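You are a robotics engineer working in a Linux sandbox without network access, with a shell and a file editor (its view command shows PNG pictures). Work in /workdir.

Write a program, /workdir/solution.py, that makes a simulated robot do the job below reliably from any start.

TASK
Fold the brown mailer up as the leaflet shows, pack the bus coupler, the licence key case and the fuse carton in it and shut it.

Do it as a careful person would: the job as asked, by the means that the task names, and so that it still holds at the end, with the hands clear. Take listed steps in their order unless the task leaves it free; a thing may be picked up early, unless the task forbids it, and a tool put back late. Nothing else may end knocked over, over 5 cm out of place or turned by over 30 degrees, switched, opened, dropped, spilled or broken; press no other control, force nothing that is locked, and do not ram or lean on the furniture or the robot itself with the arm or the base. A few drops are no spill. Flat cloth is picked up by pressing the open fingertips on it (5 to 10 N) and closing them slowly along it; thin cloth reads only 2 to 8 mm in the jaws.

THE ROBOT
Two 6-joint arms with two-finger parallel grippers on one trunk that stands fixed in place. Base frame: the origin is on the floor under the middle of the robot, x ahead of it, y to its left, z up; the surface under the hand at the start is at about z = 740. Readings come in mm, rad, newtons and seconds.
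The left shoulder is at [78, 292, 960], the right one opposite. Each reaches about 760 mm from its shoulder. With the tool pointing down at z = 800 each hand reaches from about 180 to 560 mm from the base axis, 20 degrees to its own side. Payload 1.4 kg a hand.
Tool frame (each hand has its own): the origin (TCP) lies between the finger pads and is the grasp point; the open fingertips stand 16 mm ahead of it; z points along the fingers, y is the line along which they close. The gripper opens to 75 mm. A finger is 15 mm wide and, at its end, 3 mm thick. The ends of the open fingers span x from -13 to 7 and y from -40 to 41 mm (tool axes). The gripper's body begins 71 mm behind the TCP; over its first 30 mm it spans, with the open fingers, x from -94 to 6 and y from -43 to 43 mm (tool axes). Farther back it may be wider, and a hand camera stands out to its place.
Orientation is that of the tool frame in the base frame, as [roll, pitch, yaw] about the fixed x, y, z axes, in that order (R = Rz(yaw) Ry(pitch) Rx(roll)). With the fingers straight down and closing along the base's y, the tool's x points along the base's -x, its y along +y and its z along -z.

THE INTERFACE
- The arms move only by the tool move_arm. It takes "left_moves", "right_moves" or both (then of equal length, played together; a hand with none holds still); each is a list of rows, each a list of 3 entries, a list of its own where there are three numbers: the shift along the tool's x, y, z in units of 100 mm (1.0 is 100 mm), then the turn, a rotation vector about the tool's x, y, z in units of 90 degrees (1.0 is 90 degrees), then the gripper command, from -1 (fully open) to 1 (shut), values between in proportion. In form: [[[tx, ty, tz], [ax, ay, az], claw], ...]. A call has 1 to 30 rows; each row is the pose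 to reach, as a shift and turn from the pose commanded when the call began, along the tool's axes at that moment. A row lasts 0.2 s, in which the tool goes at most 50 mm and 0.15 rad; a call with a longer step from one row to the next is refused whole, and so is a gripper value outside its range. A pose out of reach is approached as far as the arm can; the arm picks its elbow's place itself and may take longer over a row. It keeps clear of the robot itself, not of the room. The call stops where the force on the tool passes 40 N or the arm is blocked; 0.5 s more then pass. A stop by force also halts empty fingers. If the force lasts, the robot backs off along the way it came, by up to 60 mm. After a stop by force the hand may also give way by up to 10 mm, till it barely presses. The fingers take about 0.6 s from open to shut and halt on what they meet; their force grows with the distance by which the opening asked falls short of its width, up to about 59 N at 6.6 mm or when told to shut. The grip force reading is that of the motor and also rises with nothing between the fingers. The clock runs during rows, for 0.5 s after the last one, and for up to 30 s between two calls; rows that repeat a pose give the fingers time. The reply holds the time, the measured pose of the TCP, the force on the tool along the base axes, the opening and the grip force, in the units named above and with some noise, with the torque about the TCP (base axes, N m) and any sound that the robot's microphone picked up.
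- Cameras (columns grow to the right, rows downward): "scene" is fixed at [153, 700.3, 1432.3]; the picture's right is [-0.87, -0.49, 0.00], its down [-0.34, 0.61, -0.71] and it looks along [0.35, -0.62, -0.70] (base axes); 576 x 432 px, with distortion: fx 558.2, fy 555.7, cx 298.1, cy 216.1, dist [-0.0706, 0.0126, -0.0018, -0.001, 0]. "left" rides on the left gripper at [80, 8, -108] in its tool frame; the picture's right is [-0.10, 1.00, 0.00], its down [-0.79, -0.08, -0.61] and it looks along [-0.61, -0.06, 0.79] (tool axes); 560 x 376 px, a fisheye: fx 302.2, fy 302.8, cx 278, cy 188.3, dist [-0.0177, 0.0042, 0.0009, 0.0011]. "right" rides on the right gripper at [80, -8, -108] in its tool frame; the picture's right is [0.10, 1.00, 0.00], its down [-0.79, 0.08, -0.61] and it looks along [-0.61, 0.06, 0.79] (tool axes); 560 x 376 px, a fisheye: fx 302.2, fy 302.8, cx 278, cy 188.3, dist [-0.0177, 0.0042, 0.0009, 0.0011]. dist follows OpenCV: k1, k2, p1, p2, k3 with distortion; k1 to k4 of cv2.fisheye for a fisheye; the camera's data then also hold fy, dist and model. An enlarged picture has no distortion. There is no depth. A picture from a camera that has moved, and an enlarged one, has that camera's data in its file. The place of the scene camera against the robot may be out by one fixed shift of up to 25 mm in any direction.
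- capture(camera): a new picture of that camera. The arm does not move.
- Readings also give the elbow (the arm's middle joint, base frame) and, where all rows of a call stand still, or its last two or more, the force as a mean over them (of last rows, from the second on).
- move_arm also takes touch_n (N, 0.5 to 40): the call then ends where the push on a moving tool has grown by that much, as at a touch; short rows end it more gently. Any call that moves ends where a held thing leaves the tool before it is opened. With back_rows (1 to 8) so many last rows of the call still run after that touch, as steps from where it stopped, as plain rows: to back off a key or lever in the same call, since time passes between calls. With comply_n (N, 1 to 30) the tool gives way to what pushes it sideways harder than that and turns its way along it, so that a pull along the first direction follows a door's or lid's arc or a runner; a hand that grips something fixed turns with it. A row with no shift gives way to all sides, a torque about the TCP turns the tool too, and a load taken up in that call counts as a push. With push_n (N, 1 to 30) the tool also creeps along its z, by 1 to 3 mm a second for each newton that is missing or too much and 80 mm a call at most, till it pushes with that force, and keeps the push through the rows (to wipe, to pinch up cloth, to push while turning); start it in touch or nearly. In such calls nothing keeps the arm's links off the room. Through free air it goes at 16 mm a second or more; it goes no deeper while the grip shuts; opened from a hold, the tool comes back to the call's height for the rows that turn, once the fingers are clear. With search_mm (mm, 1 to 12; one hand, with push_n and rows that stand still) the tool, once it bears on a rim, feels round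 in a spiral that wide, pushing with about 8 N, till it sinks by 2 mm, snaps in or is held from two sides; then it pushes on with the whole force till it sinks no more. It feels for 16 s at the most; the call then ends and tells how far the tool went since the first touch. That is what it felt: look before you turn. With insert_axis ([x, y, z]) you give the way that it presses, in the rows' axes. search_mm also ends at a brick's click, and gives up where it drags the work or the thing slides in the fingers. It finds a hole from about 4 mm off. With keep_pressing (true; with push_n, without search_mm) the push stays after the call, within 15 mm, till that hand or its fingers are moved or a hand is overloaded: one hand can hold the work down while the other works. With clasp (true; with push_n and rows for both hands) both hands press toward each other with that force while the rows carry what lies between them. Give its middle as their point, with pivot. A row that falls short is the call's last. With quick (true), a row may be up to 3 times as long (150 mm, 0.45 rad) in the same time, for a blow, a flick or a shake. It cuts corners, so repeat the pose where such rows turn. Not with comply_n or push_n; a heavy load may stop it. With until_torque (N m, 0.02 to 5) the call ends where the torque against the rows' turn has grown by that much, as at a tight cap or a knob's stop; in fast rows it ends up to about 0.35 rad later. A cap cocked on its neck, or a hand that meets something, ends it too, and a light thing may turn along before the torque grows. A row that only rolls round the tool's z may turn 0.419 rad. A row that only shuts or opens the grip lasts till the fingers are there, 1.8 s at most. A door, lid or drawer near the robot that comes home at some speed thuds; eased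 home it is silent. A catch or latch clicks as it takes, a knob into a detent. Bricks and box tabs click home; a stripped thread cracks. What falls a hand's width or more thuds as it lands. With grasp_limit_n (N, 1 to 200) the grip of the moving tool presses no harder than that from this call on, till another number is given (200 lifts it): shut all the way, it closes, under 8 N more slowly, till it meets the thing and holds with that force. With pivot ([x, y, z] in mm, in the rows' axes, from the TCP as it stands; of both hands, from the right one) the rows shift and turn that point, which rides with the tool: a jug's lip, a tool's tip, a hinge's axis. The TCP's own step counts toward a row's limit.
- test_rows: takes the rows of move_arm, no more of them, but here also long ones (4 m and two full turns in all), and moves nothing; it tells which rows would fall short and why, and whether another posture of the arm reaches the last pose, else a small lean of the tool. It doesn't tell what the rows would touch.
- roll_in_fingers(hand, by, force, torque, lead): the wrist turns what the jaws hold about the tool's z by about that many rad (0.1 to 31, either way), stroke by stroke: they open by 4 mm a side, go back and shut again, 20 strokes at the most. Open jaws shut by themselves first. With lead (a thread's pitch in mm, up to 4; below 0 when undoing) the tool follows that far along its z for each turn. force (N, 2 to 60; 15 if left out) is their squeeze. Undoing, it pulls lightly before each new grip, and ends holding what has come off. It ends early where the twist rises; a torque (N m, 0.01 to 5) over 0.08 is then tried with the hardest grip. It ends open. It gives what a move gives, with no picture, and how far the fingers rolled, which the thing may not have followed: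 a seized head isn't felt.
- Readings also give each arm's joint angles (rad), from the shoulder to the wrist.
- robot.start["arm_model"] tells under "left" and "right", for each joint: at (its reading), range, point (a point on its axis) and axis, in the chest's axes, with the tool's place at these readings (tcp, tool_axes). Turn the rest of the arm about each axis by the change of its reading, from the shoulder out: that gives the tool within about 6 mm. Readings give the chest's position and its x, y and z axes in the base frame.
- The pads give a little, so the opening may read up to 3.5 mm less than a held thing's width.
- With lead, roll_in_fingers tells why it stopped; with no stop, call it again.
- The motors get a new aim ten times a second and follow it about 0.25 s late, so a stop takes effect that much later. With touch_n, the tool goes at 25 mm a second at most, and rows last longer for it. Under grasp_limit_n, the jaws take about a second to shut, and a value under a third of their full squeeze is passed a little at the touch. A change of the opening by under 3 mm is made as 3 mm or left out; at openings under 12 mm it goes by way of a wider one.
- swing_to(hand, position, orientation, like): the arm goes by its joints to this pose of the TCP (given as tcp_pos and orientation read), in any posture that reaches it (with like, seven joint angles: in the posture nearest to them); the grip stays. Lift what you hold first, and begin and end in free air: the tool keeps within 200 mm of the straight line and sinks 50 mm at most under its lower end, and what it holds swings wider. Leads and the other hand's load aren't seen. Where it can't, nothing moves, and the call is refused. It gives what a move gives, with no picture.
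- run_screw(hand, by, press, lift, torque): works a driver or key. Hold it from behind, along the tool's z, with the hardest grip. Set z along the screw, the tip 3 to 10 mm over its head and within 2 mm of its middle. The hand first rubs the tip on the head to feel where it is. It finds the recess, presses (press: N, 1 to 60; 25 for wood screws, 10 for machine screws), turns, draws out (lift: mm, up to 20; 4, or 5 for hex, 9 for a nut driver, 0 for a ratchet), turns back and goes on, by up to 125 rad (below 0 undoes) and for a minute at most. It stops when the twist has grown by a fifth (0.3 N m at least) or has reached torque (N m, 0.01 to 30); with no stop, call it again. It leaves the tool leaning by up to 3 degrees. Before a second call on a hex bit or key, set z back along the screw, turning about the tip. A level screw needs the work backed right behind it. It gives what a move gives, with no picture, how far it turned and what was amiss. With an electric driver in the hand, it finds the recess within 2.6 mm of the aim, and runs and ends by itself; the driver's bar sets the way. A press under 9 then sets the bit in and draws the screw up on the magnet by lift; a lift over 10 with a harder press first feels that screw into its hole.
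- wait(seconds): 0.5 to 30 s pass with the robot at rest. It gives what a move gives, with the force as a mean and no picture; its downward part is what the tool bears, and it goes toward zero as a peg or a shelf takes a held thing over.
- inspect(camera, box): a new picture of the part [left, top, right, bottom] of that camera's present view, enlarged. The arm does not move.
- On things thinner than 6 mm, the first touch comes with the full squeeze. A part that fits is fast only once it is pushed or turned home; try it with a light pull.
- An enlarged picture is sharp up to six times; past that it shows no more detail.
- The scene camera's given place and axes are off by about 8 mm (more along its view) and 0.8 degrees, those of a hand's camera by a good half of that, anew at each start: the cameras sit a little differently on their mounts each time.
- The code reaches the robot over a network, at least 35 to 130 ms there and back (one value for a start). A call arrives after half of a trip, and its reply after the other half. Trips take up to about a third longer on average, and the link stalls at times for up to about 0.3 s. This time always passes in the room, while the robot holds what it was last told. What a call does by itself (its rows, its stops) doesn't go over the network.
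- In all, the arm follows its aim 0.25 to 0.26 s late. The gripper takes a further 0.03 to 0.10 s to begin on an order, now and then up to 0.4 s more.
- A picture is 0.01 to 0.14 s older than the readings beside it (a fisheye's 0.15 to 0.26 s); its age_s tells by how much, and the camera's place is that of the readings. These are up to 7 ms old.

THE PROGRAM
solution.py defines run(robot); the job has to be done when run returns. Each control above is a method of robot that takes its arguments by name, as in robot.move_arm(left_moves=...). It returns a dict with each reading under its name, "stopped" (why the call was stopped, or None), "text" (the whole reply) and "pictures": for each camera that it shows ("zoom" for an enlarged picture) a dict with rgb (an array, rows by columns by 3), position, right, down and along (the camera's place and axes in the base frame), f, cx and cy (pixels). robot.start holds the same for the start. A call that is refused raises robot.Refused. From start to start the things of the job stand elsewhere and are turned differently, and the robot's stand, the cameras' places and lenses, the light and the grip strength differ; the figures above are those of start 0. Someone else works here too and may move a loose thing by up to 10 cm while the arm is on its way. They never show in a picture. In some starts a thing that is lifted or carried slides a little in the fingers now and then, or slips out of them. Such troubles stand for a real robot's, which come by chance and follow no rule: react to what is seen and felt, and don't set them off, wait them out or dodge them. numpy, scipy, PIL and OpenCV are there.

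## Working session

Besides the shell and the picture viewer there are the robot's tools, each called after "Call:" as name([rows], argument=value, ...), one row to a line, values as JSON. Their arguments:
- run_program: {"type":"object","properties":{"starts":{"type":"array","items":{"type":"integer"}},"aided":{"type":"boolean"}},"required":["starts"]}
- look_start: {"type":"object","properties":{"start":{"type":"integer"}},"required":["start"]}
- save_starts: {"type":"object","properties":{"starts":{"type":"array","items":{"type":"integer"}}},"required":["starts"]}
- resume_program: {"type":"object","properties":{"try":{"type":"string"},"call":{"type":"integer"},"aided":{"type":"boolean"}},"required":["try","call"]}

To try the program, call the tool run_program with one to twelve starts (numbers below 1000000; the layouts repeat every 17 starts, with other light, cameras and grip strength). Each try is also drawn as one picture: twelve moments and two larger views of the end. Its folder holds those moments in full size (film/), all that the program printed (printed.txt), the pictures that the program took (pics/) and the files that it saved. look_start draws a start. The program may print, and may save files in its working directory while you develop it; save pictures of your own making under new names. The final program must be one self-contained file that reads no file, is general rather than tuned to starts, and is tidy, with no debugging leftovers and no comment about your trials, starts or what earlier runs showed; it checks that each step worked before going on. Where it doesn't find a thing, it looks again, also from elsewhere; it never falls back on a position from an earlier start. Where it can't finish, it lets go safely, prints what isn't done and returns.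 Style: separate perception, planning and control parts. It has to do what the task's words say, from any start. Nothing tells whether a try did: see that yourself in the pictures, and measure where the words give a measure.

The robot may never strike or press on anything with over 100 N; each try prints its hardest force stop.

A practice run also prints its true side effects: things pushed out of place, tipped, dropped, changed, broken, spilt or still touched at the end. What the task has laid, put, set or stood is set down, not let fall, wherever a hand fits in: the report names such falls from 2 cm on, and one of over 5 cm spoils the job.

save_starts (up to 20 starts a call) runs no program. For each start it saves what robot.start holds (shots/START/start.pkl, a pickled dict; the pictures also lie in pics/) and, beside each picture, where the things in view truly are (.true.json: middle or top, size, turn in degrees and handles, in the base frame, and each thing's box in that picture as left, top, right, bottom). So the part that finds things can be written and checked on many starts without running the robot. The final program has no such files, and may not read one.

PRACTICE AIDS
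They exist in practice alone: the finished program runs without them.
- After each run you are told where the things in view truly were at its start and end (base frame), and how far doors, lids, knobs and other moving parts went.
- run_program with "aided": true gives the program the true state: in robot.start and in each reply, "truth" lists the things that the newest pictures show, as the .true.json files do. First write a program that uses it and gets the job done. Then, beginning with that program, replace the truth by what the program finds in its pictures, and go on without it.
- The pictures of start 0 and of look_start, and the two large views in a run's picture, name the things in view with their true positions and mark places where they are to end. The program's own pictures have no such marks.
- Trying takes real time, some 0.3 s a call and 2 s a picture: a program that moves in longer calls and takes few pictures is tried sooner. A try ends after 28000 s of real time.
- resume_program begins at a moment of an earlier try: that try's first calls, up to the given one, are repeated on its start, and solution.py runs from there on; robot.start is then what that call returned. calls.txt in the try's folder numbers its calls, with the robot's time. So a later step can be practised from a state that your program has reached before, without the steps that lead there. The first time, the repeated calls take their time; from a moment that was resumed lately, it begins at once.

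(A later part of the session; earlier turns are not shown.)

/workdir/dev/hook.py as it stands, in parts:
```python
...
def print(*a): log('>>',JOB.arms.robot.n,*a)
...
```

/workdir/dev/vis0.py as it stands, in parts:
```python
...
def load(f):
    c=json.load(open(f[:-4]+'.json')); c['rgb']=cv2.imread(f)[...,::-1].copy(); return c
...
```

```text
truly, parts that move: brown mailer right back ear turns from 90 (shut) to 0 (open) degrees: 0 at the start, -27.9 to 146.1 on the way, 89.5 at the end; brown mailer back wall turns from 90 (shut) to 0 (open) degrees: -0 at the start, -0 to 147 on the way, 91.1 at the end; brown mailer left lid wing turns from 90 (shut) to 0 (open) degrees: 0 at the start, 0 to 155.7 on the way, 91.4 at the end; brown mailer right lid wing turns from 90 (shut) to 0 (open) degrees: 0 at the start, 0 to 155.1 on the way, 90.6 at the end; brown mailer left back ear turns from 90 (shut) to 0 (open) degrees: 0 at the start, -27.9 to 149.9 on the way, 89.5 at the end; brown mailer lid turns from 90 (shut) to 0 (open) degrees: -0 at the start, -8.2 to 91.6 on the way, 91.6 at the end; brown mailer right outer wall turns from 90 (shut) to 0 (open) degrees: -0 at the start, -0 to 90.2 on the way, 89.6 at the end; brown mailer right wall top turns from 90 (shut) to 0 (open) degrees: -0 at the start, -0 to 97.9 on the way, 89.7 at the end
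The mailer is folded, packed and shut.

start 189: the program ran to its end; ended at 1058 s after 504 calls; force stops 0; side effects: none; picture: runs/110_start189/film.png
truly, at the start (base frame, mm): brown mailer middle [455.0, 53.0, 741.0], turned -71.0 degrees; bus coupler middle [284.0, -161.0, 748.0], turned 84.0 degrees; brown mailer inside top [459.0, 54.0, 743.0], turned -71.0 degrees; licence key case middle [553.0, -258.0, 748.0], turned 91.0 degrees; fuse carton middle [521.0, 296.0, 748.0], turned -171.0 degrees; brown mailer left front ear middle [339.0, 126.0, 741.0], turned to -0.0 degrees (shut 90.0, open 0.0); brown mailer left outer wall middle [414.0, 170.0, 741.0], turned to -0.0 degrees (shut 90.0, open 0.0); brown mailer left wall top middle [401.0, 206.0, 741.0], turned to -0.0 degrees (shut 90.0, open 0.0); brown mailer front wall middle [373.0, 24.0, 741.0], turned to 0.0 degrees (shut 90.0, open 0.0); brown mailer left inner wall middle [389.0, 242.0, 741.0], turned to -0.0 degrees (shut 90.0, open 0.0); brown mailer left back ear middle [500.0, 183.0, 741.0], turned to 0.0 degrees (shut 90.0, open 0.0); brown mailer right front ear middle [410.0, -77.0, 741.0], turned to -0.0 degrees (shut 90.0, open 0.0); brown mailer back wall middle [537.0, 81.0, 741.0], turned to -0.0 degrees (shut 90.0, open 0.0); brown mailer right outer wall middle [496.0, -64.0, 741.0], turned to -0.0 degrees (shut 90.0, open 0.0); brown mailer left lid wing middle [583.0, 207.0, 741.0], turned to 0.0 degrees (shut 90.0, open 0.0); brown mailer right wall top middle [509.0, -101.0, 741.0], turned to -0.0 degrees (shut 90.0, open 0.0)
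truly, at the end (base frame, mm): brown mailer middle [393.0, -1.0, 741.0], turned -87.0 degrees; brown mailer inside top [397.0, -1.0, 743.0], turned -87.0 degrees; licence key case middle [396.0, -2.0, 767.0], turned 95.0 degrees; fuse carton middle [396.0, -7.0, 783.0], turned 93.0 degrees; earplugs middle [302.0, -510.0, 762.0], turned -90.0 degrees; brown mailer left wall top middle [389.0, 84.0, 813.0], turned to 89.5 degrees (shut 90.0, open 0.0); brown mailer right wall top middle [398.0, -86.0, 813.0], turned to 88.5 degrees (shut 90.0, open 0.0); folded blue t-shirt middle [496.0, -462.0, 771.0], turned -89.0 degrees; brown mailer left outer wall middle [389.0, 87.0, 777.0], turned to 89.6 degrees (shut 90.0, open 0.0); brown mailer right outer wall middle [398.0, -89.0, 777.0], turned to 89.6 degrees (shut 90.0, open 0.0); brown mailer left inner wall middle [389.0, 80.0, 778.0], turned to 89.9 degrees (shut 90.0, open 0.0); brown mailer left lid wing middle [392.0, 75.0, 784.0], turned to 92.2 degrees (shut 90.0, open 0.0); brown mailer right inner wall middle [398.0, -82.0, 778.0], turned to 90.9 degrees (shut 90.0, open 0.0); brown mailer right lid wing middle [400.0, -78.0, 784.0], turned to 90.2 degrees (shut 90.0, open 0.0); folded blue t-shirt middle [498.0, -458.0, 750.0], turned -91.0 degrees; brown mailer lid middle [394.0, -1.0, 810.0], turned to 91.6 degrees (shut 90.0, open 0.0)
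truly, parts that move: brown mailer left front ear turns from 90 (shut) to 0 (open) degrees: -0 at the start, -7.7 to 153.9 on the way, 89.5 at the end; brown mailer left outer wall turns from 90 (shut) to 0 (open) degrees: -0 at the start, -0 to 90.3 on the way, 89.6 at the end; brown mailer left wall top turns from 90 (shut) to 0 (open) degrees: -0 at the start, -0 to 96.5 on the way, 89.5 at the end; brown mailer front wall turns from 90 (shut) to 0 (open) degrees: 0 at the start, 0 to 138.8 on the way, 89.3 at the end; brown mailer left inner wall turns from 90 (shut) to 0 (open) degrees: -0 at the start, -0.1 to 110.6 on the way, 89.9 at the end; brown mailer left back ear turns from 90 (shut) to 0 (open) degrees: 0 at the start, -27.9 to 150.9 on the way, 89.5 at the end; brown mailer right front ear turns from 90 (shut) to 0 (open) degrees: -0 at the start, -7.7 to 148.5 on the way, 89.5 at the end; brown mailer back wall turns from 90 (shut) to 0 (open) degrees: -0 at the start, -0 to 146.9 on the way, 91.1 at the end
The mailer is folded, packed and shut.

start 190: the program ran to its end; ended at 991 s after 488 calls; force stops 0; side effects: none; picture: runs/110_start190/film.png
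truly, at the start (base frame, mm): brown mailer middle [353.0, 79.0, 741.0], turned -114.0 degrees; bus coupler middle [523.0, -154.0, 748.0], turned 22.0 degrees; brown mailer inside top [357.0, 78.0, 743.0], turned -114.0 degrees; licence key case middle [311.0, -207.0, 748.0], turned -157.0 degrees; fuse carton middle [613.0, 320.0, 748.0], turned -33.0 degrees; brown mailer left front ear middle [319.0, 213.0, 741.0], turned to -0.0 degrees (shut 90.0, open 0.0); brown mailer right inner wall middle [271.0, -104.0, 741.0], turned to -0.0 degrees (shut 90.0, open 0.0); brown mailer right wall top middle [286.0, -69.0, 741.0], turned to -0.0 degrees (shut 90.0, open 0.0); brown mailer left outer wall middle [404.0, 193.0, 741.0], turned to -0.0 degrees (shut 90.0, open 0.0); brown mailer left wall top middle [420.0, 228.0, 741.0], turned to -0.0 degrees (shut 90.0, open 0.0); brown mailer right outer wall middle [302.0, -34.0, 741.0], turned to -0.0 degrees (shut 90.0, open 0.0); brown mailer right back ear middle [387.0, -54.0, 741.0], turned to 0.0 degrees (shut 90.0, open 0.0); brown mailer front wall middle [274.0, 115.0, 741.0], turned to 0.0 degrees (shut 90.0, open 0.0); brown mailer left inner wall middle [435.0, 263.0, 741.0], turned to -0.0 degrees (shut 90.0, open 0.0); brown mailer left back ear middle [475.0, 143.0, 741.0], turned to 0.0 degrees (shut 90.0, open 0.0); brown mailer right front ear middle [231.0, 16.0, 741.0], turned to -0.0 degrees (shut 90.0, open 0.0)
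truly, at the end (base frame, mm): brown mailer middle [397.0, -8.0, 741.0], turned -86.0 degrees; bus coupler middle [403.0, -9.0, 751.0], turned 95.0 degrees; brown mailer inside top [401.0, -8.0, 743.0], turned -86.0 degrees; licence key case middle [401.0, -8.0, 767.0], turned -85.0 degrees; fuse carton middle [399.0, -14.0, 783.0], turned -84.0 degrees; earplugs middle [302.0, -560.0, 762.0], turned -90.0 degrees; brown mailer left wall top middle [392.0, 77.0, 813.0], turned to 89.6 degrees (shut 90.0, open 0.0); brown mailer right wall top middle [402.0, -93.0, 813.0], turned to 89.8 degrees (shut 90.0, open 0.0); brown mailer left front ear middle [363.0, 75.0, 776.0], turned to 89.5 degrees (shut 90.0, open 0.0); brown mailer left outer wall middle [391.0, 80.0, 777.0], turned to 89.6 degrees (shut 90.0, open 0.0); brown mailer right outer wall middle [403.0, -96.0, 777.0], turned to 89.6 degrees (shut 90.0, open 0.0); brown mailer left inner wall middle [392.0, 73.0, 778.0], turned to 89.8 degrees (shut 90.0, open 0.0); brown mailer right inner wall middle [402.0, -89.0, 778.0], turned to 89.6 degrees (shut 90.0, open 0.0); brown mailer right lid wing middle [404.0, -84.0, 784.0], turned to 91.3 degrees (shut 90.0, open 0.0); brown mailer left lid wing middle [394.0, 68.0, 784.0], turned to 92.7 degrees (shut 90.0, open 0.0); folded blue t-shirt middle [495.0, -512.0, 771.0], turned -89.0 degrees
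truly, parts that move: brown mailer left front ear turns from 90 (shut) to 0 (open) degrees: -0 at the start, -6.7 to 155.5 on the way, 89.5 at the end; brown mailer right inner wall turns from 90 (shut) to 0 (open) degrees: -0 at the start, -0.1 to 111.3 on the way, 89.6 at the end; brown mailer right wall top turns from 90 (shut) to 0 (open) degrees: -0 at the start, -0 to 97.3 on the way, 89.8 at the end; brown mailer left outer wall turns from 90 (shut) to 0 (open) degrees: -0 at the start, -0 to 90.3 on the way, 89.6 at the end; brown mailer left wall top turns from 90 (shut) to 0 (open) degrees: -0 at the start, -0 to 95.6 on the way, 89.6 at the end; brown mailer right outer wall turns from 90 (shut) to 0 (open) degrees: -0 at the start, -0 to 90.3 on the way, 89.6 at the end; brown mailer right back ear turns from 90 (shut) to 0 (open) degrees: 0 at the start, -26.3 to 142 on the way, 89.5 at the end; brown mailer front wall turns from 90 (shut) to 0 (open) degrees: 0 at the start, 0 to 138.3 on the way, 89.3 at the end
The mailer is folded, packed and shut.

start 191: the program ran to its end; ended at 1079 s after 499 calls; force stops 0; side effects: none; picture: runs/110_start191/film.png
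truly, at the start (base frame, mm): brown mailer middle [416.0, 20.0, 741.0], turned -101.0 degrees; bus coupler middle [386.0, -275.0, 748.0], turned 7.0 degrees; brown mailer inside top [420.0, 19.0, 743.0], turned -101.0 degrees; licence key case middle [608.0, -228.0, 748.0], turned -155.0 degrees; fuse carton middle [596.0, 397.0, 748.0], turned 22.0 degrees; brown mailer left front ear middle [353.0, 142.0, 741.0], turned to -0.0 degrees (shut 90.0, open 0.0); brown mailer right front ear middle [311.0, -70.0, 741.0], turned to -0.0 degrees (shut 90.0, open 0.0); brown mailer right wall top middle [385.0, -140.0, 741.0], turned to -0.0 degrees (shut 90.0, open 0.0); brown mailer right inner wall middle [378.0, -178.0, 741.0], turned to -0.0 degrees (shut 90.0, open 0.0); brown mailer right outer wall middle [392.0, -102.0, 741.0], turned to -0.0 degrees (shut 90.0, open 0.0); brown mailer front wall middle [331.0, 36.0, 741.0], turned to 0.0 degrees (shut 90.0, open 0.0); brown mailer left outer wall middle [440.0, 141.0, 741.0], turned to -0.0 degrees (shut 90.0, open 0.0); brown mailer left wall top middle [447.0, 179.0, 741.0], turned to -0.0 degrees (shut 90.0, open 0.0); brown mailer right back ear middle [479.0, -103.0, 741.0], turned to 0.0 degrees (shut 90.0, open 0.0); brown mailer left inner wall middle [454.0, 217.0, 741.0], turned to -0.0 degrees (shut 90.0, open 0.0); brown mailer left back ear middle [521.0, 109.0, 741.0], turned to 0.0 degrees (shut 90.0, open 0.0)
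truly, at the end (base frame, mm): brown mailer middle [387.0, 1.0, 741.0], turned -87.0 degrees; brown mailer inside top [391.0, 1.0, 743.0], turned -87.0 degrees; licence key case middle [393.0, 2.0, 767.0], turned -87.0 degrees; fuse carton middle [393.0, -1.0, 783.0], turned -87.0 degrees; earplugs middle [352.0, -510.0, 762.0], turned -90.0 degrees; brown mailer left wall top middle [383.0, 86.0, 813.0], turned to 88.9 degrees (shut 90.0, open 0.0); brown mailer right wall top middle [391.0, -84.0, 813.0], turned to 88.9 degrees (shut 90.0, open 0.0); brown mailer left front ear middle [354.0, 85.0, 776.0], turned to 89.5 degrees (shut 90.0, open 0.0); brown mailer left outer wall middle [383.0, 89.0, 777.0], turned to 89.6 degrees (shut 90.0, open 0.0); brown mailer right outer wall middle [391.0, -88.0, 777.0], turned to 89.6 degrees (shut 90.0, open 0.0); brown mailer left inner wall middle [384.0, 82.0, 778.0], turned to 90.5 degrees (shut 90.0, open 0.0); brown mailer left lid wing middle [386.0, 77.0, 784.0], turned to 91.1 degrees (shut 90.0, open 0.0); brown mailer right inner wall middle [391.0, -80.0, 778.0], turned to 90.5 degrees (shut 90.0, open 0.0); brown mailer right lid wing middle [393.0, -75.0, 784.0], turned to 91.2 degrees (shut 90.0, open 0.0); folded blue t-shirt middle [545.0, -462.0, 771.0], turned -89.0 degrees; folded blue t-shirt middle [548.0, -458.0, 750.0], turned -91.0 degrees
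truly, parts that move: brown mailer left front ear turns from 90 (shut) to 0 (open) degrees: -0 at the start, -9.3 to 151.7 on the way, 89.5 at the end; brown mailer right front ear turns from 90 (shut) to 0 (open) degrees: -0 at the start, -9.3 to 154.6 on the way, 89.5 at the end; brown mailer right wall top turns from 90 (shut) to 0 (open) degrees: -0 at the start, -0 to 94.9 on the way, 88.9 at the end; brown mailer right inner wall turns from 90 (shut) to 0 (open) degrees: -0 at the start, -0 to 111.3 on the way, 90.5 at the end; brown mailer right outer wall turns from 90 (shut) to 0 (open) degrees: -0 at the start, -0 to 90.3 on the way, 89.6 at the end; brown mailer front wall turns from 90 (shut) to 0 (open) degrees: 0 at the start, 0 to 139.6 on the way, 89.3 at the end; brown mailer left outer wall turns from 90 (shut) to 0 (open) degrees: -0 at the start, -0.1 to 90.2 on the way, 89.6 at the end; brown mailer left wall top turns from 90 (shut) to 0 (open) degrees: -0 at the start, -0 to 92.7 on the way, 88.9 at the end
The mailer is folded, packed and shut.

start 192: the program ran to its end; ended at 1028 s after 498 calls; force stops 0; side effects: none; picture: runs/110_start192/film.png
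truly, at the start (base frame, mm): brown mailer middle [418.0, 130.0, 741.0], turned -155.0 degrees; bus coupler middle [353.0, -191.0, 748.0], turned 147.0 degrees; brown mailer inside top [420.0, 126.0, 743.0], turned -155.0 degrees; licence key case middle [563.0, -192.0, 748.0], turned 76.0 degrees; fuse carton middle [636.0, 337.0, 748.0], turned -41.0 degrees; brown mailer front wall middle [381.0, 208.0, 741.0], turned to 0.0 degrees (shut 90.0, open 0.0); brown mailer right lid wing middle [399.0, -70.0, 741.0], turned to 0.0 degrees (shut 90.0, open 0.0); brown mailer right back ear middle [358.0, 6.0, 741.0], turned to 0.0 degrees (shut 90.0, open 0.0); brown mailer left front ear middle [479.0, 253.0, 741.0], turned to -0.0 degrees (shut 90.0, open 0.0); brown mailer right front ear middle [284.0, 161.0, 741.0], turned to -0.0 degrees (shut 90.0, open 0.0); brown mailer right wall top middle [271.0, 60.0, 741.0], turned to -0.0 degrees (shut 90.0, open 0.0); brown mailer right inner wall middle [237.0, 43.0, 741.0], turned to -0.0 degrees (shut 90.0, open 0.0); brown mailer right outer wall middle [306.0, 76.0, 741.0], turned to -0.0 degrees (shut 90.0, open 0.0); brown mailer lid middle [492.0, -26.0, 741.0], turned to -0.0 degrees (shut 90.0, open 0.0); brown mailer left outer wall middle [530.0, 183.0, 741.0], turned to -0.0 degrees (shut 90.0, open 0.0); brown mailer back wall middle [456.0, 51.0, 741.0], turned to -0.0 degrees (shut 90.0, open 0.0)
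truly, at the end (base frame, mm): brown mailer middle [390.0, -2.0, 741.0], turned -87.0 degrees; bus coupler middle [396.0, -2.0, 751.0], turned -88.0 degrees; brown mailer inside top [394.0, -2.0, 743.0], turned -87.0 degrees; licence key case middle [393.0, -3.0, 767.0], turned 91.0 degrees; fuse carton middle [392.0, -7.0, 783.0], turned -87.0 degrees; earplugs middle [302.0, -460.0, 762.0], turned -90.0 degrees; brown mailer right wall top middle [395.0, -87.0, 813.0], turned to 90.2 degrees (shut 90.0, open 0.0); brown mailer left wall top middle [386.0, 83.0, 813.0], turned to 89.5 degrees (shut 90.0, open 0.0); folded blue t-shirt middle [496.0, -412.0, 771.0], turned -89.0 degrees; brown mailer right outer wall middle [395.0, -91.0, 777.0], turned to 89.6 degrees (shut 90.0, open 0.0); folded blue t-shirt middle [498.0, -408.0, 750.0], turned -91.0 degrees; brown mailer left outer wall middle [385.0, 86.0, 777.0], turned to 89.6 degrees (shut 90.0, open 0.0); brown mailer right inner wall middle [395.0, -83.0, 778.0], turned to 89.2 degrees (shut 90.0, open 0.0); brown mailer right lid wing middle [397.0, -79.0, 784.0], turned to 90.9 degrees (shut 90.0, open 0.0); brown mailer left inner wall middle [386.0, 79.0, 778.0], turned to 89.9 degrees (shut 90.0, open 0.0); brown mailer left lid wing middle [388.0, 74.0, 784.0], turned to 91.0 degrees (shut 90.0, open 0.0)
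truly, parts that move: brown mailer front wall turns from 90 (shut) to 0 (open) degrees: 0 at the start, 0 to 140.3 on the way, 89.3 at the end; brown mailer right lid wing turns from 90 (shut) to 0 (open) degrees: 0 at the start, -0.1 to 155.4 on the way, 90.9 at the end; brown mailer right back ear turns from 90 (shut) to 0 (open) degrees: 0 at the start, -25.9 to 142.8 on the way, 89.5 at the end; brown mailer left front ear turns from 90 (shut) to 0 (open) degrees: -0 at the start, -10.7 to 157.4 on the way, 89.5 at the end; brown mailer right front ear turns from 90 (shut) to 0 (open) degrees: -0 at the start, -10.7 to 150.9 on the way, 89.5 at the end; brown mailer right wall top turns from 90 (shut) to 0 (open) degrees: -0 at the start, -0 to 97.2 on the way, 90.2 at the end; brown mailer right inner wall turns from 90 (shut) to 0 (open) degrees: -0 at the start, -0.1 to 110.8 on the way, 89.2 at the end; brown mailer right outer wall turns from 90 (shut) to 0 (open) degrees: -0 at the start, -0 to 90.3 on the way, 89.6 at the end
Letting go while towing the licence key case: the licence key case no longer lies where it was seen
The mailer is folded, packed and shut.

start 193: the program ran to its end; ended at 957 s after 473 calls; force stops 0; side effects: none; picture: runs/110_start193/film.png
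truly, at the start (base frame, mm): brown mailer middle [346.0, 41.0, 741.0], turned -66.0 degrees; bus coupler middle [350.0, -237.0, 748.0], turned -165.0 degrees; brown mailer inside top [350.0, 43.0, 743.0], turned -66.0 degrees; licence key case middle [571.0, -109.0, 748.0], turned 35.0 degrees; fuse carton middle [446.0, 302.0, 748.0], turned 32.0 degrees; brown mailer left back ear middle [380.0, 174.0, 741.0], turned to 0.0 degrees (shut 90.0, open 0.0); brown mailer left outer wall middle [295.0, 154.0, 741.0], turned to -0.0 degrees (shut 90.0, open 0.0); brown mailer left wall top middle [279.0, 190.0, 741.0], turned to -0.0 degrees (shut 90.0, open 0.0); brown mailer left inner wall middle [264.0, 224.0, 741.0], turned to -0.0 degrees (shut 90.0, open 0.0); brown mailer left lid wing middle [460.0, 205.0, 741.0], turned to 0.0 degrees (shut 90.0, open 0.0); brown mailer back wall middle [425.0, 77.0, 741.0], turned to -0.0 degrees (shut 90.0, open 0.0); brown mailer right front ear middle [312.0, -92.0, 741.0], turned to -0.0 degrees (shut 90.0, open 0.0); brown mailer left front ear middle [224.0, 104.0, 741.0], turned to -0.0 degrees (shut 90.0, open 0.0); brown mailer lid middle [503.0, 112.0, 741.0], turned to -0.0 degrees (shut 90.0, open 0.0); brown mailer right wall top middle [413.0, -107.0, 741.0], turned to -0.0 degrees (shut 90.0, open 0.0); brown mailer right outer wall middle [397.0, -72.0, 741.0], turned to -0.0 degrees (shut 90.0, open 0.0)
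truly, at the end (base frame, mm): brown mailer middle [376.0, 0.0, 741.0], turned -89.0 degrees; brown mailer inside top [380.0, 0.0, 743.0], turned -89.0 degrees; licence key case middle [379.0, -1.0, 767.0], turned 88.0 degrees; fuse carton middle [377.0, -8.0, 783.0], turned -89.0 degrees; earplugs middle [252.0, -510.0, 762.0], turned -90.0 degrees; folded blue t-shirt middle [445.0, -462.0, 771.0], turned -89.0 degrees; brown mailer right wall top middle [378.0, -85.0, 813.0], turned to 90.2 degrees (shut 90.0, open 0.0); brown mailer left wall top middle [375.0, 85.0, 813.0], turned to 88.0 degrees (shut 90.0, open 0.0); folded blue t-shirt middle [448.0, -458.0, 750.0], turned -91.0 degrees; brown mailer right outer wall middle [378.0, -89.0, 777.0], turned to 89.6 degrees (shut 90.0, open 0.0); brown mailer left outer wall middle [375.0, 88.0, 777.0], turned to 89.6 degrees (shut 90.0, open 0.0); brown mailer right inner wall middle [378.0, -81.0, 778.0], turned to 89.2 degrees (shut 90.0, open 0.0); brown mailer right lid wing middle [380.0, -76.0, 784.0], turned to 91.6 degrees (shut 90.0, open 0.0); brown mailer left inner wall middle [375.0, 81.0, 778.0], turned to 91.5 degrees (shut 90.0, open 0.0); brown mailer left lid wing middle [377.0, 76.0, 784.0], turned to 91.9 degrees (shut 90.0, open 0.0); brown mailer lid middle [376.0, 0.0, 810.0], turned to 91.6 degrees (shut 90.0, open 0.0)
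truly, parts that move: brown mailer left back ear turns from 90 (shut) to 0 (open) degrees: 0 at the start, -27.9 to 147.6 on the way, 89.5 at the end; brown mailer left outer wall turns from 90 (shut) to 0 (open) degrees: -0 at the start, -0 to 90.2 on the way, 89.6 at the end; brown mailer left wall top turns from 90 (shut) to 0 (open) degrees: -0 at the start, -0 to 95.4 on the way, 88 at the end; brown mailer left inner wall turns from 90 (shut) to 0 (open) degrees: -0 at the start, -0.1 to 110.5 on the way, 91.5 at the end; brown mailer left lid wing turns from 90 (shut) to 0 (open) degrees: 0 at the start, 0 to 155.9 on the way, 91.9 at the end; brown mailer back wall turns from 90 (shut) to 0 (open) degrees: -0 at the start, -0 to 146.8 on the way, 91.1 at the end; brown mailer right front ear turns from 90 (shut) to 0 (open) degrees: -0 at the start, -10.5 to 148.2 on the way, 89.5 at the end; brown mailer left front ear turns from 90 (shut) to 0 (open) degrees: -0 at the start, -10.5 to 156 on the way, 89.5 at the end
Letting go while towing the licence key case: the licence key case no longer lies where it was seen
The mailer is folded, packed and shut.

start 194: the program ran to its end; ended at 1125 s after 524 calls; force stops 0; side effects: none; picture: runs/110_start194/film.png
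truly, at the start (base frame, mm): brown mailer middle [434.0, -3.0, 741.0], turned -60.0 degrees; bus coupler middle [348.0, -296.0, 748.0], turned 136.0 degrees; brown mailer inside top [438.0, -1.0, 743.0], turned -60.0 degrees; licence key case middle [646.0, -298.0, 748.0], turned -129.0 degrees; fuse carton middle [598.0, 267.0, 748.0], turned -44.0 degrees; brown mailer left front ear middle [307.0, 48.0, 741.0], turned to -0.0 degrees (shut 90.0, open 0.0); brown mailer left outer wall middle [373.0, 105.0, 741.0], turned to -0.0 degrees (shut 90.0, open 0.0); brown mailer left wall top middle [353.0, 138.0, 741.0], turned to -0.0 degrees (shut 90.0, open 0.0); brown mailer right front ear middle [413.0, -139.0, 741.0], turned to -0.0 degrees (shut 90.0, open 0.0); brown mailer left inner wall middle [335.0, 171.0, 741.0], turned to -0.0 degrees (shut 90.0, open 0.0); brown mailer front wall middle [359.0, -46.0, 741.0], turned to 0.0 degrees (shut 90.0, open 0.0); brown mailer right outer wall middle [496.0, -111.0, 741.0], turned to -0.0 degrees (shut 90.0, open 0.0); brown mailer right wall top middle [515.0, -145.0, 741.0], turned to -0.0 degrees (shut 90.0, open 0.0); brown mailer left back ear middle [455.0, 133.0, 741.0], turned to 0.0 degrees (shut 90.0, open 0.0); brown mailer right inner wall middle [534.0, -178.0, 741.0], turned to -0.0 degrees (shut 90.0, open 0.0); brown mailer back wall middle [510.0, 40.0, 741.0], turned to -0.0 degrees (shut 90.0, open 0.0)
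truly, at the end (base frame, mm): brown mailer middle [402.0, 2.0, 741.0], turned -84.0 degrees; bus coupler middle [409.0, 3.0, 751.0], turned -82.0 degrees; brown mailer inside top [406.0, 3.0, 743.0], turned -84.0 degrees; licence key case middle [408.0, 6.0, 767.0], turned -82.0 degrees; fuse carton middle [406.0, 0.0, 783.0], turned -81.0 degrees; brown mailer left wall top middle [393.0, 87.0, 813.0], turned to 89.8 degrees (shut 90.0, open 0.0); brown mailer right wall top middle [411.0, -82.0, 813.0], turned to 89.6 degrees (shut 90.0, open 0.0); earplugs middle [352.0, -560.0, 762.0], turned -90.0 degrees; brown mailer left outer wall middle [392.0, 90.0, 777.0], turned to 89.6 degrees (shut 90.0, open 0.0); brown mailer left inner wall middle [393.0, 83.0, 778.0], turned to 89.6 degrees (shut 90.0, open 0.0); brown mailer left lid wing middle [396.0, 78.0, 784.0], turned to 92.1 degrees (shut 90.0, open 0.0); brown mailer right outer wall middle [411.0, -86.0, 777.0], turned to 89.6 degrees (shut 90.0, open 0.0); brown mailer right inner wall middle [410.0, -79.0, 778.0], turned to 89.8 degrees (shut 90.0, open 0.0); brown mailer right lid wing middle [412.0, -74.0, 784.0], turned to 90.9 degrees (shut 90.0, open 0.0); brown mailer front wall middle [350.0, -3.0, 777.0], turned to 89.4 degrees (shut 90.0, open 0.0); brown mailer tuck flap middle [353.0, -3.0, 776.0], turned to 88.0 degrees (shut 90.0, open 0.0)
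truly, parts that move: brown mailer left front ear turns from 90 (shut) to 0 (open) degrees: -0 at the start, -8.8 to 157.1 on the way, 89.5 at the end; brown mailer left outer wall turns from 90 (shut) to 0 (open) degrees: -0 at the start, -0 to 90.3 on the way, 89.6 at the end; brown mailer left wall top turns from 90 (shut) to 0 (open) degrees: -0 at the start, -0 to 95.8 on the way, 89.8 at the end; brown mailer right front ear turns from 90 (shut) to 0 (open) degrees: -0 at the start, -8.8 to 147.1 on the way, 89.5 at the end; brown mailer left inner wall turns from 90 (shut) to 0 (open) degrees: -0 at the start, -0 to 111.4 on the way, 89.6 at the end; brown mailer front wall turns from 90 (shut) to 0 (open) degrees: 0 at the start, 0 to 139.4 on the way, 89.4 at the end; brown mailer right outer wall turns from 90 (shut) to 0 (open) degrees: -0 at the start, -0 to 90.3 on the way, 89.6 at the end; brown mailer right wall top turns from 90 (shut) to 0 (open) degrees: -0 at the start, -0 to 97.5 on the way, 89.6 at the end
Letting go while packing the bus coupler: the bus coupler no longer lies where it was seen
The mailer is folded, packed and shut.

start 195: the program ran to its end; ended at 1002 s after 479 calls; force stops 0; side effects: none; picture: runs/110_start195/film.png
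truly, at the start (base frame, mm): brown mailer middle [350.0, -95.0, 741.0], turned -68.0 degrees; bus coupler middle [263.0, -373.0, 748.0], turned 20.0 degrees; brown mailer inside top [354.0, -94.0, 743.0], turned -68.0 degrees; licence key case middle [538.0, -314.0, 748.0], turned 62.0 degrees; fuse carton middle [331.0, 236.0, 748.0], turned 119.0 degrees; brown mailer left outer wall middle [304.0, 20.0, 741.0], turned to -0.0 degrees (shut 90.0, open 0.0); brown mailer left wall top middle [289.0, 56.0, 741.0], turned to -0.0 degrees (shut 90.0, open 0.0); brown mailer left front ear middle [230.0, -27.0, 741.0], turned to -0.0 degrees (shut 90.0, open 0.0); brown mailer left inner wall middle [275.0, 91.0, 741.0], turned to -0.0 degrees (shut 90.0, open 0.0); brown mailer left back ear middle [389.0, 37.0, 741.0], turned to 0.0 degrees (shut 90.0, open 0.0); brown mailer front wall middle [270.0, -128.0, 741.0], turned to 0.0 degrees (shut 90.0, open 0.0); brown mailer back wall middle [431.0, -62.0, 741.0], turned to -0.0 degrees (shut 90.0, open 0.0); brown mailer right front ear middle [311.0, -227.0, 741.0], turned to -0.0 degrees (shut 90.0, open 0.0); brown mailer right outer wall middle [396.0, -210.0, 741.0], turned to -0.0 degrees (shut 90.0, open 0.0); brown mailer right wall top middle [411.0, -246.0, 741.0], turned to -0.0 degrees (shut 90.0, open 0.0); brown mailer left lid wing middle [471.0, 65.0, 741.0], turned to 0.0 degrees (shut 90.0, open 0.0)
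truly, at the end (base frame, mm): brown mailer middle [389.0, -1.0, 741.0], turned -89.0 degrees; brown mailer inside top [393.0, -1.0, 743.0], turned -89.0 degrees; licence key case middle [393.0, 1.0, 767.0], turned 93.0 degrees; fuse carton middle [394.0, -5.0, 783.0], turned 93.0 degrees; brown mailer left wall top middle [387.0, 84.0, 813.0], turned to 85.5 degrees (shut 90.0, open 0.0); brown mailer right wall top middle [390.0, -86.0, 813.0], turned to 88.9 degrees (shut 90.0, open 0.0); brown mailer left outer wall middle [387.0, 88.0, 777.0], turned to 89.6 degrees (shut 90.0, open 0.0); folded blue t-shirt middle [395.0, -562.0, 771.0], turned -89.0 degrees; brown mailer left inner wall middle [387.0, 80.0, 778.0], turned to 93.9 degrees (shut 90.0, open 0.0); brown mailer right outer wall middle [390.0, -89.0, 777.0], turned to 89.6 degrees (shut 90.0, open 0.0); brown mailer left lid wing middle [390.0, 76.0, 784.0], turned to 91.0 degrees (shut 90.0, open 0.0); black terminal plug middle [465.0, 482.0, 751.0], turned -96.0 degrees; brown mailer right inner wall middle [390.0, -82.0, 778.0], turned to 90.5 degrees (shut 90.0, open 0.0); brown mailer right lid wing middle [392.0, -78.0, 784.0], turned to 90.4 degrees (shut 90.0, open 0.0); folded blue t-shirt middle [398.0, -558.0, 750.0], turned -91.0 degrees; earplugs middle [202.0, -610.0, 762.0], turned -90.0 degrees
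truly, parts that move: brown mailer left outer wall turns from 90 (shut) to 0 (open) degrees: -0 at the start, -0 to 90.3 on the way, 89.6 at the end; brown mailer left wall top turns from 90 (shut) to 0 (open) degrees: -0 at the start, -0 to 90.2 on the way, 85.5 at the end; brown mailer left front ear turns from 90 (shut) to 0 (open) degrees: -0 at the start, -13.5 to 149 on the way, 89.5 at the end; brown mailer left inner wall turns from 90 (shut) to 0 (open) degrees: -0 at the start, -0 to 112 on the way, 93.9 at the end; brown mailer left back ear turns from 90 (shut) to 0 (open) degrees: 0 at the start, -23.2 to 151.4 on the way, 89.5 at the end; brown mailer front wall turns from 90 (shut) to 0 (open) degrees: 0 at the start, 0 to 141.6 on the way, 89.3 at the end; brown mailer back wall turns from 90 (shut) to 0 (open) degrees: -0 at the start, -0 to 145 on the way, 91.1 at the end; brown mailer right front ear turns from 90 (shut) to 0 (open) degrees: -0 at the start, -13.5 to 154.6 on the way, 89.5 at the end
The mailer is folded, packed and shut.

start 196: the program ran to its end; ended at 1033 s after 499 calls; force stops 0; side effects: none; picture: runs/110_start196/film.png
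truly, at the start (base frame, mm): brown mailer middle [403.0, 153.0, 741.0], turned -62.0 degrees; bus coupler middle [359.0, -181.0, 748.0], turned -37.0 degrees; brown mailer inside top [407.0, 155.0, 743.0], turned -62.0 degrees; licence key case middle [547.0, -155.0, 748.0], turned -163.0 degrees; fuse carton middle [697.0, 395.0, 748.0], turned 154.0 degrees; brown mailer left outer wall middle [345.0, 262.0, 741.0], turned to -0.0 degrees (shut 90.0, open 0.0); brown mailer left front ear middle [277.0, 208.0, 741.0], turned to -0.0 degrees (shut 90.0, open 0.0); brown mailer left wall top middle [326.0, 297.0, 741.0], turned to -0.0 degrees (shut 90.0, open 0.0); brown mailer front wall middle [327.0, 112.0, 741.0], turned to 0.0 degrees (shut 90.0, open 0.0); brown mailer left inner wall middle [309.0, 330.0, 741.0], turned to -0.0 degrees (shut 90.0, open 0.0); brown mailer left back ear middle [428.0, 288.0, 741.0], turned to 0.0 degrees (shut 90.0, open 0.0); brown mailer right front ear middle [379.0, 18.0, 741.0], turned to -0.0 degrees (shut 90.0, open 0.0); brown mailer back wall middle [480.0, 194.0, 741.0], turned to -0.0 degrees (shut 90.0, open 0.0); brown mailer left lid wing middle [506.0, 325.0, 741.0], turned to 0.0 degrees (shut 90.0, open 0.0); brown mailer right outer wall middle [462.0, 44.0, 741.0], turned to -0.0 degrees (shut 90.0, open 0.0); brown mailer right wall top middle [480.0, 9.0, 741.0], turned to -0.0 degrees (shut 90.0, open 0.0)
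truly, at the end (base frame, mm): brown mailer middle [396.0, -3.0, 741.0], turned -89.0 degrees; brown mailer inside top [400.0, -3.0, 743.0], turned -89.0 degrees; licence key case middle [400.0, 0.0, 767.0], turned -88.0 degrees; fuse carton middle [401.0, -4.0, 783.0], turned 91.0 degrees; earplugs middle [302.0, -460.0, 762.0], turned -90.0 degrees; folded blue t-shirt middle [496.0, -412.0, 771.0], turned -89.0 degrees; brown mailer right wall top middle [398.0, -89.0, 813.0], turned to 88.0 degrees (shut 90.0, open 0.0); brown mailer left wall top middle [395.0, 82.0, 813.0], turned to 89.8 degrees (shut 90.0, open 0.0); folded blue t-shirt middle [498.0, -408.0, 750.0], turned -91.0 degrees; brown mailer right outer wall middle [398.0, -92.0, 777.0], turned to 89.6 degrees (shut 90.0, open 0.0); brown mailer left outer wall middle [394.0, 85.0, 777.0], turned to 89.6 degrees (shut 90.0, open 0.0); brown mailer right inner wall middle [398.0, -85.0, 778.0], turned to 91.4 degrees (shut 90.0, open 0.0); brown mailer right lid wing middle [400.0, -80.0, 784.0], turned to 90.6 degrees (shut 90.0, open 0.0); brown mailer left inner wall middle [395.0, 78.0, 778.0], turned to 89.7 degrees (shut 90.0, open 0.0); brown mailer left lid wing middle [397.0, 73.0, 784.0], turned to 90.5 degrees (shut 90.0, open 0.0); brown mailer lid middle [396.0, -3.0, 810.0], turned to 91.6 degrees (shut 90.0, open 0.0)
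truly, parts that move: brown mailer left outer wall turns from 90 (shut) to 0 (open) degrees: -0 at the start, -0 to 90.3 on the way, 89.6 at the end; brown mailer left front ear turns from 90 (shut) to 0 (open) degrees: -0 at the start, -9.8 to 154.3 on the way, 89.5 at the end; brown mailer left wall top turns from 90 (shut) to 0 (open) degrees: -0 at the start, -0 to 97.9 on the way, 89.8 at the end; brown mailer front wall turns from 90 (shut) to 0 (open) degrees: 0 at the start, -0.1 to 139.8 on the way, 89.3 at the end; brown mailer left inner wall turns from 90 (shut) to 0 (open) degrees: -0 at the start, -0 to 110.9 on the way, 89.7 at the end; brown mailer left back ear turns from 90 (shut) to 0 (open) degrees: 0 at the start, -27.9 to 150.6 on the way, 89.5 at the end; brown mailer right front ear turns from 90 (shut) to 0 (open) degrees: -0 at the start, -9.8 to 152.7 on the way, 89.5 at the end; brown mailer back wall turns from 90 (shut) to 0 (open) degrees: -0 at the start, -0 to 146.7 on the way, 91.1 at the end
Letting go while packing the fuse carton: the fuse carton no longer lies where it was seen
The mailer is folded, packed and shut.

start 197: the program ran to its end; ended at 1030 s after 497 calls; force stops 0; side effects: none; picture: runs/110_start197/film.png
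truly, at the start (base frame, mm): brown mailer middle [407.0, 117.0, 741.0], turned -96.0 degrees; bus coupler middle [555.0, -187.0, 748.0], turned 165.0 degrees; brown mailer inside top [411.0, 117.0, 743.0], turned -96.0 degrees; licence key case middle [351.0, -192.0, 748.0], turned -108.0 degrees; fuse carton middle [566.0, 302.0, 748.0], turned -129.0 degrees; earplugs middle [302.0, -460.0, 762.0], turned -90.0 degrees; brown mailer front wall middle [321.0, 126.0, 741.0], turned to 0.0 degrees (shut 90.0, open 0.0); folded blue t-shirt middle [495.0, -412.0, 771.0], turned -89.0 degrees; brown mailer left front ear middle [333.0, 233.0, 741.0], turned to -0.0 degrees (shut 90.0, open 0.0); folded blue t-shirt middle [498.0, -408.0, 750.0], turned -91.0 degrees; brown mailer right front ear middle [312.0, 18.0, 741.0], turned to -0.0 degrees (shut 90.0, open 0.0); brown mailer left outer wall middle [419.0, 240.0, 741.0], turned to -0.0 degrees (shut 90.0, open 0.0); brown mailer right outer wall middle [395.0, -6.0, 741.0], turned to -0.0 degrees (shut 90.0, open 0.0); brown mailer left wall top middle [423.0, 279.0, 741.0], turned to -0.0 degrees (shut 90.0, open 0.0); brown mailer back wall middle [494.0, 108.0, 741.0], turned to -0.0 degrees (shut 90.0, open 0.0); brown mailer right wall top middle [391.0, -45.0, 741.0], turned to -0.0 degrees (shut 90.0, open 0.0)
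truly, at the end (base frame, mm): brown mailer middle [407.0, -1.0, 741.0], turned -87.0 degrees; brown mailer inside top [411.0, -1.0, 743.0], turned -87.0 degrees; licence key case middle [414.0, 2.0, 767.0], turned -88.0 degrees; fuse carton middle [414.0, -4.0, 783.0], turned 93.0 degrees; earplugs middle [302.0, -460.0, 762.0], turned -90.0 degrees; folded blue t-shirt middle [495.0, -412.0, 771.0], turned -89.0 degrees; brown mailer left wall top middle [402.0, 84.0, 813.0], turned to 89.9 degrees (shut 90.0, open 0.0); brown mailer right wall top middle [412.0, -86.0, 813.0], turned to 88.6 degrees (shut 90.0, open 0.0); folded blue t-shirt middle [498.0, -408.0, 750.0], turned -91.0 degrees; brown mailer left outer wall middle [402.0, 87.0, 777.0], turned to 89.6 degrees (shut 90.0, open 0.0); brown mailer right outer wall middle [412.0, -90.0, 777.0], turned to 89.6 degrees (shut 90.0, open 0.0); brown mailer left inner wall middle [403.0, 80.0, 778.0], turned to 89.5 degrees (shut 90.0, open 0.0); brown mailer left lid wing middle [405.0, 76.0, 784.0], turned to 90.1 degrees (shut 90.0, open 0.0); brown mailer right inner wall middle [412.0, -83.0, 778.0], turned to 90.8 degrees (shut 90.0, open 0.0); brown mailer right lid wing middle [414.0, -77.0, 784.0], turned to 92.1 degrees (shut 90.0, open 0.0); brown mailer front wall middle [355.0, -4.0, 777.0], turned to 89.3 degrees (shut 90.0, open 0.0)
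truly, parts that move: brown mailer front wall turns from 90 (shut) to 0 (open) degrees: 0 at the start, 0 to 140.1 on the way, 89.3 at the end; brown mailer left front ear turns from 90 (shut) to 0 (open) degrees: -0 at the start, -10.4 to 151.2 on the way, 89.5 at the end; brown mailer right front ear turns from 90 (shut) to 0 (open) degrees: -0 at the start, -10.4 to 151 on the way, 89.5 at the end; brown mailer left outer wall turns from 90 (shut) to 0 (open) degrees: -0 at the start, -0 to 90.3 on the way, 89.6 at the end; brown mailer right outer wall turns from 90 (shut) to 0 (open) degrees: -0 at the start, -0 to 90.3 on the way, 89.6 at the end; brown mailer left wall top turns from 90 (shut) to 0 (open) degrees: -0 at the start, -0 to 95 on the way, 89.9 at the end; brown mailer back wall turns from 90 (shut) to 0 (open) degrees: -0 at the start, -0 to 146 on the way, 91 at the end; brown mailer right wall top turns from 90 (shut) to 0 (open) degrees: -0 at the start, -0 to 95.9 on the way, 88.6 at the end
The mailer is folded, packed and shut.
```

```bash
cd /workdir; python3 - <<'P'
import cv2,numpy as np,glob,json
T=[]
for s in range(186,198):
    f=sorted(glob.glob(f'/workdir/runs/110_start{s}/pics/*_right.png'))[-2]
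    im=cv2.imread(f); im=cv2.resize(im,(336,226)); cv2.putText(im,str(s),(5,20),0,0.7,(0,0,255),2); T.append(im)
cv2.imwrite('/workdir/tmp/m.png',np.vstack([np.hstack(T[i:i+4]) for i in (0,4,8)]))
for f in glob.glob('/workdir/shots/0/**/*.true.json',recursive=True)+glob.glob('/workdir/shots/17/**/*.true.json',recursive=True):
    d=json.load(open(f)); d=d if isinstance(d,list) else d.get('things',d)
    for t in d:
        if 'shirt' in t['name']: print(f[-30:],t.get('centre'),t.get('yaw'))
P
ls runs/110_start187/pics/*_right.png | sed 's/.*\///;s/_right.png//' | tr '\n' ' '
```

```text
000 005 027 029 031 034 036 038 041 057 062 065 068 073 075 082 097 112 127 152 154 156 179 181 184 205 207 210 220 222 224 242 244 246 331 344 346 348 355 358 362 373 375 377 380 382 387 398 400 402 423 426 429 490 492 495 550 552 554 
```

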